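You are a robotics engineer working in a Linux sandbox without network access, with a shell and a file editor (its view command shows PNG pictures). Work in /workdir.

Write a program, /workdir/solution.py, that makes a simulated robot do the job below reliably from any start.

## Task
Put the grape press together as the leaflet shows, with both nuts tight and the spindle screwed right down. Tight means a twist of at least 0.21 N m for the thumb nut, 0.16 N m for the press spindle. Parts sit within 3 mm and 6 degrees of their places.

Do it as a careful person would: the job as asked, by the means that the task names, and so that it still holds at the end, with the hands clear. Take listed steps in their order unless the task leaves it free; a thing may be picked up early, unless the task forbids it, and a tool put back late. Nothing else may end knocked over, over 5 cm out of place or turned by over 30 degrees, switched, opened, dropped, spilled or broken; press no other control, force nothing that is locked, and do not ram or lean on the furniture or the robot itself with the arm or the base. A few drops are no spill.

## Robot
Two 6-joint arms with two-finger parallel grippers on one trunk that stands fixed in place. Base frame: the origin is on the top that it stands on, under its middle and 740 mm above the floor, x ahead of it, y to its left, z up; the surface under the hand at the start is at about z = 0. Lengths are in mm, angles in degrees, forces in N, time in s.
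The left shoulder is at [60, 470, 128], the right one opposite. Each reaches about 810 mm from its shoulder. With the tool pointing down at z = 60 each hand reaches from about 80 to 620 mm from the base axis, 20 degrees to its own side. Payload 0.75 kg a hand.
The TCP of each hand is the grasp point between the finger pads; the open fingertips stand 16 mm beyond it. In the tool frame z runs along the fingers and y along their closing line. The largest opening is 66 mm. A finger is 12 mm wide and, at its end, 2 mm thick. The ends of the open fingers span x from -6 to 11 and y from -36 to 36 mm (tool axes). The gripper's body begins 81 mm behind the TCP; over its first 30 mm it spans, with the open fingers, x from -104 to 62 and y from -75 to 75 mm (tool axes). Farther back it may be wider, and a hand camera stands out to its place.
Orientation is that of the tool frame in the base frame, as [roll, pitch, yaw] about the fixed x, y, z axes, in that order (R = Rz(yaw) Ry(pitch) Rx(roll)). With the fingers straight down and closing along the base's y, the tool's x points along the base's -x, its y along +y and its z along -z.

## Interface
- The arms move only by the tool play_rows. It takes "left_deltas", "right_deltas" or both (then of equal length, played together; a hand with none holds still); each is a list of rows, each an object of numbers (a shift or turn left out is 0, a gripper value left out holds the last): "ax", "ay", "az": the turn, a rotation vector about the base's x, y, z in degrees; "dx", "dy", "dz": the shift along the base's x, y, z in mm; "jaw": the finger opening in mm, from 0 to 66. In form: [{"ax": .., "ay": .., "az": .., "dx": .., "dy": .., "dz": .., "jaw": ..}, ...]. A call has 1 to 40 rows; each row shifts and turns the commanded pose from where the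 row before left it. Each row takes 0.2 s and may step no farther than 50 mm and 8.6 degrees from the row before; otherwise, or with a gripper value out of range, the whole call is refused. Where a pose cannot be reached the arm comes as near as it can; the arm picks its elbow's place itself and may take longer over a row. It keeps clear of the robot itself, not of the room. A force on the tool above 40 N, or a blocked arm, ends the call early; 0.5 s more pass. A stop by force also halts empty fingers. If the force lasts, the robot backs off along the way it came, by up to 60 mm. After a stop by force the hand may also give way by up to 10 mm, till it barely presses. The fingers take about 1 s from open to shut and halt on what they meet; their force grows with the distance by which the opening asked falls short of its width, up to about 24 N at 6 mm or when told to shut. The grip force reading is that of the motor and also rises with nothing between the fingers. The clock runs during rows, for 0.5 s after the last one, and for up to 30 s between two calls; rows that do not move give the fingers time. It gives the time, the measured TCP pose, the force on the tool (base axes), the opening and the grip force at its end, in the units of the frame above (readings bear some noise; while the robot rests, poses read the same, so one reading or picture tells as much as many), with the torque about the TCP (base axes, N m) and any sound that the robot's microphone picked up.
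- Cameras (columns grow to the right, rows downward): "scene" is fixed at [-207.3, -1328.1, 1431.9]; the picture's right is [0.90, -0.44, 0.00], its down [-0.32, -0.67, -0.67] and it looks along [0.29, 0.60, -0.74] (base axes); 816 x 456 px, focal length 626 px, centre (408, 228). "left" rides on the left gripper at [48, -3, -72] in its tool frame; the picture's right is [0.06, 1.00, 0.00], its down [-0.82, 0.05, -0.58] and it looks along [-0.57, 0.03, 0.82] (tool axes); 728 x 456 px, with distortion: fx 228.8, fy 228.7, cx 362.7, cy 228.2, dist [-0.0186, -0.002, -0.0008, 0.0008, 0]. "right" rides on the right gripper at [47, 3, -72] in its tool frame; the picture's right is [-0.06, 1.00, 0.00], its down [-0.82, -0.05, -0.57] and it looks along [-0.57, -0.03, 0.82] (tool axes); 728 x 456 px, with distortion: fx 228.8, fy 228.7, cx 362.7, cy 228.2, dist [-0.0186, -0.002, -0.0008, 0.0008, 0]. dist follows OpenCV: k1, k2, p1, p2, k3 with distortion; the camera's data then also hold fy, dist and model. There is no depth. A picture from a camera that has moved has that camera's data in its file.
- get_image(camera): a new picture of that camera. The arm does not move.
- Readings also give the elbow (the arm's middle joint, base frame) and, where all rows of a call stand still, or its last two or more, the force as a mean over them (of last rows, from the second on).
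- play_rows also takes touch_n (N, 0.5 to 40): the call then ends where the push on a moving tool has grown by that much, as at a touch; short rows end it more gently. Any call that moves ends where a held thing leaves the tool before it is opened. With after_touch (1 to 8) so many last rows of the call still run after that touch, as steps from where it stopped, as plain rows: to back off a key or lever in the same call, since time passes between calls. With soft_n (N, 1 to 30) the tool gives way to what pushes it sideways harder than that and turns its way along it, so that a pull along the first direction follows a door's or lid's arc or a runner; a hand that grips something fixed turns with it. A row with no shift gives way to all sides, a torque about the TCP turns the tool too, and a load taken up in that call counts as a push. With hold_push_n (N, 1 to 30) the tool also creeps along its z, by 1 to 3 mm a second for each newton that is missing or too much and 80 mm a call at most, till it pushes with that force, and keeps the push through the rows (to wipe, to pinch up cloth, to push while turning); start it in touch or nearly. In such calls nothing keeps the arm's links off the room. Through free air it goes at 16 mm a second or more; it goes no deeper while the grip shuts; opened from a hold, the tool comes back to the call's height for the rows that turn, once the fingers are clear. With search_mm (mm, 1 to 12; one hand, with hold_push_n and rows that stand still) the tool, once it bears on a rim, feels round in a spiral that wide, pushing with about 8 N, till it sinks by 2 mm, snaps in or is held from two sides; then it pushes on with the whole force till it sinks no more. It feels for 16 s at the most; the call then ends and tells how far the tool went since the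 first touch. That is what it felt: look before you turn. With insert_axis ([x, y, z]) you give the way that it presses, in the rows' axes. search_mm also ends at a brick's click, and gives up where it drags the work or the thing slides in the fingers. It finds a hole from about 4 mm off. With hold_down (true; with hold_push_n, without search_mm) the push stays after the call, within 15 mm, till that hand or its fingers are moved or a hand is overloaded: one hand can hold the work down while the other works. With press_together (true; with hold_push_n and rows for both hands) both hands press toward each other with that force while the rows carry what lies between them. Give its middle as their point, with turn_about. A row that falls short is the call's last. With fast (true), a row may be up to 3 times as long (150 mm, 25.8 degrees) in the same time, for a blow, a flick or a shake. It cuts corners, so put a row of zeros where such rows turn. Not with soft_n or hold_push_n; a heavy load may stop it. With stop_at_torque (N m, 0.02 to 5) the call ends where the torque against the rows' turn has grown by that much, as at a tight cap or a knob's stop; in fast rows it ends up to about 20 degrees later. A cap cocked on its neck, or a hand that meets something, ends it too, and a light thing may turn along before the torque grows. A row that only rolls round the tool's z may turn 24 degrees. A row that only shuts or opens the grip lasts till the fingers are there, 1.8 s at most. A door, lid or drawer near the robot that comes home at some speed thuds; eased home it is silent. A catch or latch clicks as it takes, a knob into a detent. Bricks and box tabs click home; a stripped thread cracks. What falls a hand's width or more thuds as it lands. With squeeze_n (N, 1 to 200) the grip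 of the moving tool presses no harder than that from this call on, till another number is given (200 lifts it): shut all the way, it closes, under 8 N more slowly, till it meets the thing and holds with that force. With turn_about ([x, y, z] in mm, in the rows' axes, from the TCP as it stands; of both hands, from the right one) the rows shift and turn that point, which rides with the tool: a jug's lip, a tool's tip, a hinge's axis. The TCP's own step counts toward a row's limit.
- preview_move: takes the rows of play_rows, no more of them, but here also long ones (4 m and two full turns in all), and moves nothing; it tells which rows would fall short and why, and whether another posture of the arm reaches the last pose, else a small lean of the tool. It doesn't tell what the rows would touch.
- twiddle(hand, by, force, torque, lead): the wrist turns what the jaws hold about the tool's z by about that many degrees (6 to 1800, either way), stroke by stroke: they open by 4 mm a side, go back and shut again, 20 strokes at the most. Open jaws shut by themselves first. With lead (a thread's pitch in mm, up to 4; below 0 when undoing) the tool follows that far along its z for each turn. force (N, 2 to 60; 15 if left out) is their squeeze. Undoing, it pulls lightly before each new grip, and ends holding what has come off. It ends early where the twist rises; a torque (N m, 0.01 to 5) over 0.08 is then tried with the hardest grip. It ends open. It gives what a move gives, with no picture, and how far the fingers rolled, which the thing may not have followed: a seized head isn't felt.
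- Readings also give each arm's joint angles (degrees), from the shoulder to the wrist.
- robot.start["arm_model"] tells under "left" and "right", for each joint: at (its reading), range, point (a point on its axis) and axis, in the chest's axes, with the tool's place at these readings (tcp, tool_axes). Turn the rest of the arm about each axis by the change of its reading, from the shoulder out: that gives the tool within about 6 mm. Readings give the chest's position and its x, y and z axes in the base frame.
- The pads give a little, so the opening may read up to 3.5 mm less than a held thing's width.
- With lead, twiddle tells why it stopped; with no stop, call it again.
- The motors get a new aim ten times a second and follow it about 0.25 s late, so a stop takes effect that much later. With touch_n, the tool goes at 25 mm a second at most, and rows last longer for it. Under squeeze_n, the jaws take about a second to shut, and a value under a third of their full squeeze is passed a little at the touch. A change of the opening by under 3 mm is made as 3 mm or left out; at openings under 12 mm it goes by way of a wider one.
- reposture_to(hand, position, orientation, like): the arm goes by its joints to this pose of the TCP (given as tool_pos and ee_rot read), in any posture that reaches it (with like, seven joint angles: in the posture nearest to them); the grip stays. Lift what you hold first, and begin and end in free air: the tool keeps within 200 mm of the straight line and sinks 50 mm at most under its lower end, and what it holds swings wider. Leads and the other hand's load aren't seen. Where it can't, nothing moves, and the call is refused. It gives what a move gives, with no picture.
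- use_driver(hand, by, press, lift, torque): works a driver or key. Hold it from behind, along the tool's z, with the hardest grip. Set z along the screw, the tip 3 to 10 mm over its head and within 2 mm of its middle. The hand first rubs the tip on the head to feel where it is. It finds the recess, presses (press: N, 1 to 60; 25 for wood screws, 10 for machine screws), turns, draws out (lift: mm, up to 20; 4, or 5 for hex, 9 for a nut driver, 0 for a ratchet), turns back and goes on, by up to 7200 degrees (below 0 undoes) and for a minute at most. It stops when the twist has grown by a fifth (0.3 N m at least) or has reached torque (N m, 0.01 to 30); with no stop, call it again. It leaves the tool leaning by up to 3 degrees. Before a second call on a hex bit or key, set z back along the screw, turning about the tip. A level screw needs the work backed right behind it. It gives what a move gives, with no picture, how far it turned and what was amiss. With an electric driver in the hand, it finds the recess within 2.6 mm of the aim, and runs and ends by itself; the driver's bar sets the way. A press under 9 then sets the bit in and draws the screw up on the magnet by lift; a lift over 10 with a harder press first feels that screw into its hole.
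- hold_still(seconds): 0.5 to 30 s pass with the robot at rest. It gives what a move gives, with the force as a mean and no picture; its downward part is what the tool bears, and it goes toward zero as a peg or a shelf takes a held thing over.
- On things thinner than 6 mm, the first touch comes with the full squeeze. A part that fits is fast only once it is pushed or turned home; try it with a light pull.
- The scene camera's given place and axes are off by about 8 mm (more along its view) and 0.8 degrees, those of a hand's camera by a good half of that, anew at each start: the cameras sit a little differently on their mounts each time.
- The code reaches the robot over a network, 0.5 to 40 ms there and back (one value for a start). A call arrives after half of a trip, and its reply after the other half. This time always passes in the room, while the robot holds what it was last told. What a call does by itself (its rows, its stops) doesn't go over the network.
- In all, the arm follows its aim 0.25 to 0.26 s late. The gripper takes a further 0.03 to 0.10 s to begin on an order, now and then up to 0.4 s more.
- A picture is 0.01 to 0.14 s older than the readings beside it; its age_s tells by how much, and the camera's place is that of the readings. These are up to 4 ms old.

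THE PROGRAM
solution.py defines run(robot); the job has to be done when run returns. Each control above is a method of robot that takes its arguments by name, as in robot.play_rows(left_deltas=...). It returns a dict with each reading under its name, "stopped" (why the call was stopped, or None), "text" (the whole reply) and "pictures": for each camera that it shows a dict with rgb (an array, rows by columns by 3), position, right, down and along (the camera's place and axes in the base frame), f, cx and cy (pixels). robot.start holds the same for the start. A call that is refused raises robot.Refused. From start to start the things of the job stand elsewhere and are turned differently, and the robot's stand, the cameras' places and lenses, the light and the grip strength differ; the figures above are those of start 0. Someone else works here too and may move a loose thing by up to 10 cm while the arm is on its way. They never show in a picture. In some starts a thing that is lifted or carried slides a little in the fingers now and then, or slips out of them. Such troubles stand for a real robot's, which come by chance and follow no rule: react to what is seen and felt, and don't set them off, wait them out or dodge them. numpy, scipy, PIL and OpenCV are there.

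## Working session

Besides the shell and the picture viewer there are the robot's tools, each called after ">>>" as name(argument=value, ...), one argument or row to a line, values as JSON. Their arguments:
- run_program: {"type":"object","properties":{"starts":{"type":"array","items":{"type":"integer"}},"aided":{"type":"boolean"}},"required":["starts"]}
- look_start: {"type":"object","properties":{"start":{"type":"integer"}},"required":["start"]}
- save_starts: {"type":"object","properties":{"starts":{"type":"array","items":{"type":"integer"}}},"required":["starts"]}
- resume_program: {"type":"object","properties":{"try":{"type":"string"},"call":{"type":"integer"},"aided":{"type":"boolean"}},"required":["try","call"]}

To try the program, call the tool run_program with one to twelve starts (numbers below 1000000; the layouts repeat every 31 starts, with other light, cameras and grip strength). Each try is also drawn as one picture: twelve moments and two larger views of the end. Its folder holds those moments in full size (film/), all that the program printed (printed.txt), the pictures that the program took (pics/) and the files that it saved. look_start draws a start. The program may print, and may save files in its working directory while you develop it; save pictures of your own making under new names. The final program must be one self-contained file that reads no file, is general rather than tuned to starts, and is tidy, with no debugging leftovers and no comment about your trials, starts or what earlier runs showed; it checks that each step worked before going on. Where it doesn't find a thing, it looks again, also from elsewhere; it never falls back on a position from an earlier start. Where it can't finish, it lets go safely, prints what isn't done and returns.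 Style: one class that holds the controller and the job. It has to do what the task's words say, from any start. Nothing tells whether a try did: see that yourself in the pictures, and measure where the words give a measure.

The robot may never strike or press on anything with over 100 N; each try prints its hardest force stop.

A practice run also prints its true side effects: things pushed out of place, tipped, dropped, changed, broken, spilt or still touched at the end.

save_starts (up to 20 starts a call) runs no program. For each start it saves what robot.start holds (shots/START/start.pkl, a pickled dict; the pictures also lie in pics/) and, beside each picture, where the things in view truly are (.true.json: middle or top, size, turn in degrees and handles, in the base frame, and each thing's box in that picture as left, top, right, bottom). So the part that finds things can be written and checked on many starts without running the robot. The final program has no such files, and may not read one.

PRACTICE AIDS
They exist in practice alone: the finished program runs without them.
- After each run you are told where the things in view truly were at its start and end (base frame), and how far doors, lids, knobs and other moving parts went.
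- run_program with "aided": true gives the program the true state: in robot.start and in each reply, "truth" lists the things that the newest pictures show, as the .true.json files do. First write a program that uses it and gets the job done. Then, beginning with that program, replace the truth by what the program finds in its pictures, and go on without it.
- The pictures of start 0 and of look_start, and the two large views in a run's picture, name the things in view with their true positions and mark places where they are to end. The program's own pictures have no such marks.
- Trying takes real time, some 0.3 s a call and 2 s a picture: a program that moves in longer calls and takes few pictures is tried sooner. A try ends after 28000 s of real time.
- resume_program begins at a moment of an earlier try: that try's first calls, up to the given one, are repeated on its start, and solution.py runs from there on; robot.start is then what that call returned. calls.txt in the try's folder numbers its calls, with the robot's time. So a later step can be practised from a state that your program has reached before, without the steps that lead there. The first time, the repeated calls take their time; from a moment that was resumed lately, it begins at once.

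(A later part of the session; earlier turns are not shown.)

View /workdir/tmp/a.png

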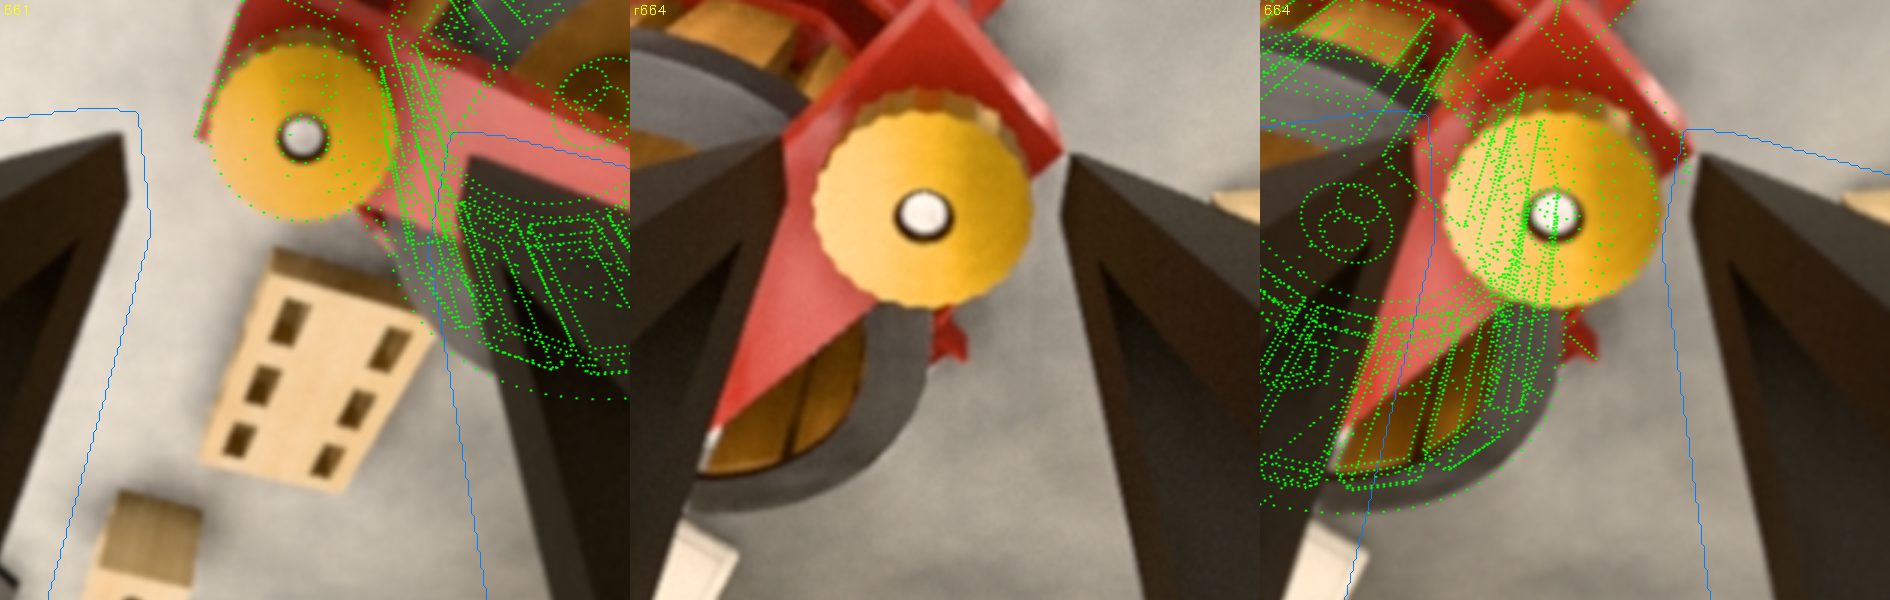

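```bash
cd /workdir/dev; ./lg 042_start43 "== pressing" 200 | grep -v "^==.*recovered\|RECOVER\|== trouble" | head -60; sed -n '/^585 /,/^612 /p' ../runs/042_start43/trace.txt | cut -c1-220
```

```text
== pressing plate call 555 t=836 cpu=188
555 pick beam left at [228.7 406.9  -1. ] w 32 tilt 12 cost 9.5 to [290. 110.   0.]
568   gap 31.7
570   sight True grip change [-0.6  0.3  0.   0.   0.2  0.2] on base  tilt 0.3
575   height -1.2 of 0 off [ 0.8 -0.5] F [-1.3, 4.2, 5.3] gap 31.7
578 pick beam right at [290. 110.   0.] w 32 tilt 20 cost 6.8 to [337.4 -63.5 149.2]
591   gap 31.7
592 play_rows stopped in row 4 (right hand): the force on the tool passed its limit at 40 N (the reading | stops so far: 1, the hardest at 40 N stopped in row 4 (right hand): the force on the tool pas
!! Setback: the arm was stopped on its way.
596 reposture_to  | stops so far: 1, the hardest at 40 N
597 play_rows stopped in row 4 (right hand): the force on the tool passed its limit at 40 N (the reading | stops so far: 2, the hardest at 40 N stopped in row 4 (right hand): the force on the tool pas
!! Setback: the arm was stopped on its way.
599 reposture_to  | stops so far: 2, the hardest at 40 N
600 play_rows stopped in row 4 (right hand): the force on the tool passed its limit at 40 N (the reading | stops so far: 3, the hardest at 40 N stopped in row 4 (right hand): the force on the tool pas
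!! Setback: the arm was stopped on its way.
602 reposture_to  | stops so far: 3, the hardest at 40 N
603 play_rows stopped in row 5 (right hand): the force on the tool passed its limit at 40 N (the reading | stops so far: 4, the hardest at 40 N stopped in row 5 (right hand): the force on the tool pas
!! Setback: the arm was stopped on its way.
605 reposture_to  | stops so far: 4, the hardest at 40 N
606 play_rows stopped in row 5 (right hand): the force on the tool passed its limit at 40 N (the reading | stops so far: 5, the hardest at 40 N stopped in row 5 (right hand): the force on the tool pas
!! Setback: the arm was stopped on its way.
608 reposture_to  | stops so far: 5, the hardest at 40 N
609 play_rows stopped in row 4 (right hand): the force on the tool passed its limit at 40 N (the reading | stops so far: 6, the hardest at 40 N stopped in row 4 (right hand): the force on the tool pas
!! Setback: the arm was stopped on its way.
611 reposture_to  | stops so far: 6, the hardest at 40 N
612 play_rows stopped in row 5 (right hand): the force on the tool passed its limit at 40 N (the reading | stops so far: 7, the hardest at 40 N stopped in row 5 (right hand): the force on the tool pas
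!! Setback: the arm was stopped on its way.
614 reposture_to  | stops so far: 7, the hardest at 40 N
616   sight True grip change [-1.2 -0.2  0.8 -0.  -0.2 -0.1] on base  tilt 0.2
618   height -0.7 of 0 off [1.6 1.6] F [2.7, 0.3, 1.9] gap 31.7
621 pick beam right at [ 490. -430.    0.] w 32 tilt 0 cost 0.4 to [337.4 -63.5 149.2]
634   gap 31.7
636   sight True grip change [-0.6 -0.2  0.1 -0.  -0.   0. ] on base [ -1.3   3.  206.7  -0.6   0.2  -0.6] tilt 0.4
638   sight True grip change [-0.6 -0.2  0.  -0.1 -0.   0. ] on base [  0.3   1.  192.4  -0.4   0.2  -0.2] tilt 0.4
639   line_up 1 calls; miss [0.4 0.1 0.4] ang [-0.1 -0.1 -0.3] 
640   height 30.3 of 38.0 off [0.3 0.3] F [-1.1, -1.4, 1.5] gap 31.7
641   height 23.4 of 38.0 off [-0.3  0.9] F [5.9, 9.9, 16] gap 31.7
642   height 21.8 of 38.0 off [-0.3  0.7] F [0.5, 2.7, 34.6] gap 31.7
644   sight True grip change [-1.1 -0.7 -0.6 -0.2  1.4  0.3] on base [  0.1  -2.  178.   -2.1   2.9   0.8] tilt 3.4
656   line_up 12 calls; miss [-0.5  0.2 -0. ] ang [-0.6  0.6 -0.3] 
657   sight True grip change [ 0. -0. -0. -0. -0. -0.] on base [ -5.4   2.3 174.4   1.    4.3  -0.9] tilt 4.6
669   line_up 12 calls; miss [-1.8  1.  -0.9] ang [ 0.2  1.3 -0.2] 
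670   sight True grip change [-2.2 -0.2 -0.3  0.7  0.5  0.8] on base [ -2.7   1.9 182.4  -0.9   1.3  -2.2] tilt 2.0
682   line_up 12 calls; miss [-0.8  0.9  2.1] ang [-0.   0.3 -0.3] 
683   height 36.2 of 38.0 off [-0.7  2.7] F [-18.4, -13.8, -7.4] gap 31.9
684   height 32.7 of 38.0 off [-0.3  4. ] F [-16.3, -10, -4] gap 31.9
685   height 19.5 of 38.0 off [0.  0.5] F [-0.8, 8.5, 3.6] gap 31.9
686   height 2.5 of 38.0 off [ 0.4 -0.6] F [-6.9, -0.8, 14.7] gap 31.7
== beam call 691 t=1018 cpu=221
691 pick thumb nut left at [152.6 380.5  -2.5] w 30 tilt 24 cost 5.9 to [225.9 -66.9 177.6]
703   gap 28.6
705   sight True grip change [0.2 0.3 0.1 0.1 0.3 0. ] on base [-114.6   -0.1  212.2   -1.6    0.1    0.4] tilt 1.1
      truth {'thumb nut', [231, -69, 219], 'yaw': -155, 'tilt': 1, [211, 226]}
707   sight True grip change [0.3 0.3 0.1 0.1 0.5 0.1] on base [-115.3    1.4  188.1    0.5    0.9    0.1] tilt 1.4
      truth {'thumb nut', [230, -67, 195], 'yaw': -156, 'tilt': 2, [187, 202]}
715   line_up 8 calls; miss [ 0.1 -0.4  0.9] ang [-1.4 -0.2  0.4] 
716   sight True grip change [ 0.4  0.3 -0.1  0.1  0.3  0. ] on base [-114.9   -1.8  198.2   -0.8   -0.     1. ] tilt 0.7
      truth {'thumb nut', [230, -67, 204], 'yaw': -155, 'tilt': 1, [197, 212]}
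719   line_up 3 calls; miss [ 0.3  0.5 -0.7] ang [-0.4 -0.4 -0.4] 
720   height 11.1 of 10.5 off [ 0.5 -0.8] F [-5.8, 13, 3.4] gap 28.3
585 play_ r 1 d [-0.1 -0.2 -0.9 -0.1  0.   0. ] p [297.3 103.7  16.2] q [ 71.3  53.1  47.6 -13.1  65.4  48.5] F [-4.3, -12.4, 2.3] T [-0.18, 0.13, -0.05] g 42.0 0.0 
586 play_ r 1 d [ 0.1  0.4  0.7  0.1 -0.   0. ] p [297.4 103.8  16.2] q [ 71.3  53.1  47.6 -13.1  65.4  48.5] F [-4.7, -12.7, 1.3] T [-0.1, 0.06, -0.03] g 42.0 0.0 
587 play_ r 1 d [ 0.1  0.3  0.5  0.1 -0.   0. ] p [297.5 103.9  16.2] q [ 71.3  53.1  47.5 -13.1  65.4  48.5] F [-4.8, -15.3, -0.3] T [0.11, 0.05, -0.01] g 42.0 0.0 
588 play_ r 1 d [ 0.2  0.5  0.7  0.1 -0.   0. ] p [298.1 105.1  17.2] q [ 71.3  53.3  47.  -13.1  65.6  48.5] F [-5.3, -13.3, 0.6] T [0.21, 0.01, 0.01] g 42.0 0.0 
589 play_ r 1 d [-1.8  1.3  8.   0.7 -0.2  0. ] p [297.8 105.   18.3] q [ 71.3  53.3  46.7 -12.9  66.   48.4] F [-1.9, -5.0, -0.8] T [-0.03, -0.05, 0.0] g 42.0 0.1 
590 play_ r 1 d [0 0 0 0 0 0] p [297.8 105.9  17.2] q [ 71.3  53.3  46.9 -12.9  65.5  48.4] F [-1.4, -4.9, 0.1] T [0.26, -0.28, 0.05] g 31.7 33.0 
591 play_ r 8 d [-0.2  2.  69.3  2.3 -0.6  0.2] p [297.4 106.   56.7] q [ 71.3  52.2  41.3 -12.2  72.6  46.8] F [-0.2, -1.2, -7.8] T [0.14, -0.1, 0.02] g 31.7 33.0 
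592 play_ r 19 d [  43.5 -179.2  129.5   -2.7    4.   -34. ] p [304.3  79.7  48. ] q [ 70.   51.   44.6 -12.3  75.6  49.9] F [-5.2, -13.6, -4.7] T [-0.23, 0.01, -0.02] g 31.7 33.3 STOP
594 play_ r 1 d [ 1.6  4.1 23.2  2.3 -0.8  0. ] p [305.2  84.8  52.8] q [ 70.   51.   43.9 -12.3  75.   49.8] F [2.0, 4.8, -5.6] T [-0.21, 0.04, -0.08] g 31.7 33.3 
595 play_ r 9 d [ 1.1  3.6 43.5  0.3 -0.2  0.5] p [307.8  92.3 119.3] q [ 70.1  51.7  30.1 -11.8  85.3  47.3] F [-7.4, -20.4, -8.6] T [0.18, -0.12, 0.03] g 31.7 32.3 
596 repos r 0 d [0 0 0 0 0 0] p [307.7  92.7 118.8] q [ 70.1  52.   29.6 -11.8  85.6  47.2] F [4.0, 10.4, 0.0] T [-0.17, 0.01, -0.01] g 31.7 33.2 
597 play_ r 35 d [ 183.7 -550.3  -96.5    4.4    1.   -28.2] p [306.9  82.7 122.6] q [ 69.7  51.4  29.7 -11.4  88.3  46.9] F [3.3, 11.5, 0.1] T [-0.21, -0.02, -0.02] g 31.7 32.9 STOP
599 repos r 0 d [0 0 0 0 0 0] p [305.1  83.8 122.5] q [ 69.9  51.4  29.7 -11.4  88.2  47. ] F [0.0, 0.7, -3.9] T [0.1, -0.06, -0.01] g 31.7 33.3 
600 play_ r 35 d [ 165.2 -500.4  -99.5    4.7   -0.2  -27.1] p [302.5  76.6 120.3] q [ 69.9  51.   30.7 -11.3  89.8  47. ] F [-0.1, -0.4, -1.9] T [-0.18, 0.02, -0.04] g 31.7 33.7 STOP
602 repos r 0 d [0 0 0 0 0 0] p [302.6  77.1 120.5] q [ 69.9  51.   30.6 -11.3  89.7  47. ] F [3.9, 11.2, 0.6] T [-0.22, 0.03, -0.07] g 31.7 33.1 
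603 play_ r 36 d [ 209.  -535.   -96.1    6.4   -1.9  -26.8] p [296.7  64.1 120.1] q [ 69.9  50.7  31.  -11.1  93.5  46.9] F [3.8, 9.6, -0.6] T [-0.22, -0.02, -0.01] g 31.7 33.2 STOP
605 repos r 0 d [0 0 0 0 0 0] p [296.7  64.3 119.9] q [ 69.9  50.7  31.1 -11.   93.4  46.9] F [3.5, 10.3, -0.3] T [-0.19, -0.02, -0.08] g 31.7 33.5 
606 play_ r 34 d [ 175.9 -502.   -95.2    8.9   -4.2  -26.1] p [289.2  49.  152.3] q [ 69.9  47.   31.7 -10.6  97.6  46.9] F [-4.8, -10.8, -6.1] T [-0.22, 0.02, -0.03] g 31.7 32.3 STOP
608 repos r 0 d [0 0 0 0 0 0] p [289.2  48.9 154.1] q [ 69.9  47.   31.3 -10.6  98.   46.9] F [-5.1, -14.7, -9.3] T [0.17, -0.14, -0.02] g 31.7 33.1 
609 play_ r 30 d [ 183.8 -485.9 -126.4    9.    -5.7  -25.4] p [286.9  38.2 148.5] q [ 69.6  46.5  33.2 -10.4  99.7  46.6] F [-5.0, -13.0, -7.9] T [0.07, -0.08, 0.03] g 31.7 32.5 STOP
611 repos r 0 d [0 0 0 0 0 0] p [286.2  38.  148.6] q [ 69.7  46.5  33.1 -10.4  99.8  46.6] F [-3.9, -12.0, -9.2] T [0.21, -0.12, 0.04] g 31.7 33.0 
612 play_ r 33 d [ 185.2 -475.4 -122.3   12.5   -6.7  -25.7] p [291.   21.5 166.3] q [ 68.4  43.4  35.4  -9.9 101.5  45.9] F [-5.2, -11.7, -9.8] T [0.1, -0.22, 0.04] g 31.7 32.9 STOP
```

```bash
cd /workdir/dev; ls ../runs/042_start43/scene*; python - <<'E'
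import cv2,numpy as np
ims=[cv2.resize(cv2.imread(f'/workdir/runs/042_start43/scene{n}.png')[60:330,280:620],None,fx=2.7,fy=2.7,interpolation=cv2.INTER_CUBIC) for n in (593,610)]
cv2.imwrite('/workdir/tmp/a.png',np.hstack(ims))
E
grep -n "FOREARM_BALLS\|^ROBOT" -A3 ../src/e_hand.py | head -30; sed -n '/^def links/,/^def solve/p' ../src/a_geo.py; sed -n '/^def hand_solids/,/^def grasp/p' ../src/e_hand.py
```

```text
../runs/042_start43/scene1046.png
../runs/042_start43/scene1054.png
../runs/042_start43/scene1055.png
../runs/042_start43/scene1056.png
../runs/042_start43/scene1057.png
../runs/042_start43/scene1058.png
../runs/042_start43/scene593.png
../runs/042_start43/scene598.png
../runs/042_start43/scene601.png
../runs/042_start43/scene604.png
../runs/042_start43/scene607.png
../runs/042_start43/scene610.png
../runs/042_start43/scene613.png
../runs/042_start43/scene887.png
13:FOREARM_BALLS = np.array([(x, 0, 0, 36) for x in range(0, 300, 40)], float)
14:ROBOT = [drum(52, (0, 900))] + [drum(radius, (0, top), shift(60, side * 470))
15-                                for side in (-1, 1) for radius, top in ((118, 45), (92, 120), (82, 165))]
16-
17-
def links(side, joints):
    """The poses of the elbow, the wrist and the tool."""
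    q = np.moveaxis(np.asarray(joints, float), -1, 0)
    elbow = SHOULDER[side] @ about(2, q[0]) @ about(1, q[1]) @ UPPER_ARM @ about(1, q[2] - 90)
    wrist = elbow @ about(0, q[3]) @ FOREARM @ about(1, q[4])
    return elbow, wrist, wrist @ about(0, q[5]) @ HAND


def solve(side, tool):
def hand_solids(gap):
    return [box((-115, 75), (-82, 82), (-190, -75))] + [
        box((x0, x1), (-gap / 2 - y, gap / 2 + y), z) for x0, x1, y, z in ((-30, 28, 28, (-75, -20)), (-15, 17, 16, (-20, 0)),
                                                                          (-7, 13, 8, (0, 16)))]


def skin(solids):
    """Balls of no radius along the solids' outer lines."""
    balls = []
    for pose, (x, y, z), bore in solids:
        edges = [circle(x, height)[::2] for height in np.linspace(-z, z, 2 + int(z / 7))] if bore is not None else [
            rectangle(x, y, -z)[::2], rectangle(x, y, z)[::2], uprights(x, y, (-z, z))[::4]]
        balls.append(carry(pose, np.vstack(edges)[:, :3]))
    return np.pad(np.vstack(balls), ((0, 0), (0, 1)))


def room(poses, balls, solids, table=True):
    """For each pose, how far the balls that ride on it are from the solids and from the table."""
    points = carry(poses, balls[:, :3])
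    nearest = gaps(points.reshape(-1, 3), solids).reshape(points.shape[:-1])
    return ((np.minimum(nearest, points[..., 2]) if table else nearest) - balls[:, 3]).min(-1)


def fits_in(own, pose, others):
    """Whether a shape can be at this pose among the other solids, given how roughly they are known."""
    return bool(room(pose, skin(own.solids), [*others, *ROBOT], table=False) > -9)


def grasp(point, width, yaw=0, lean=0, roll=0, cost=0.0):
```

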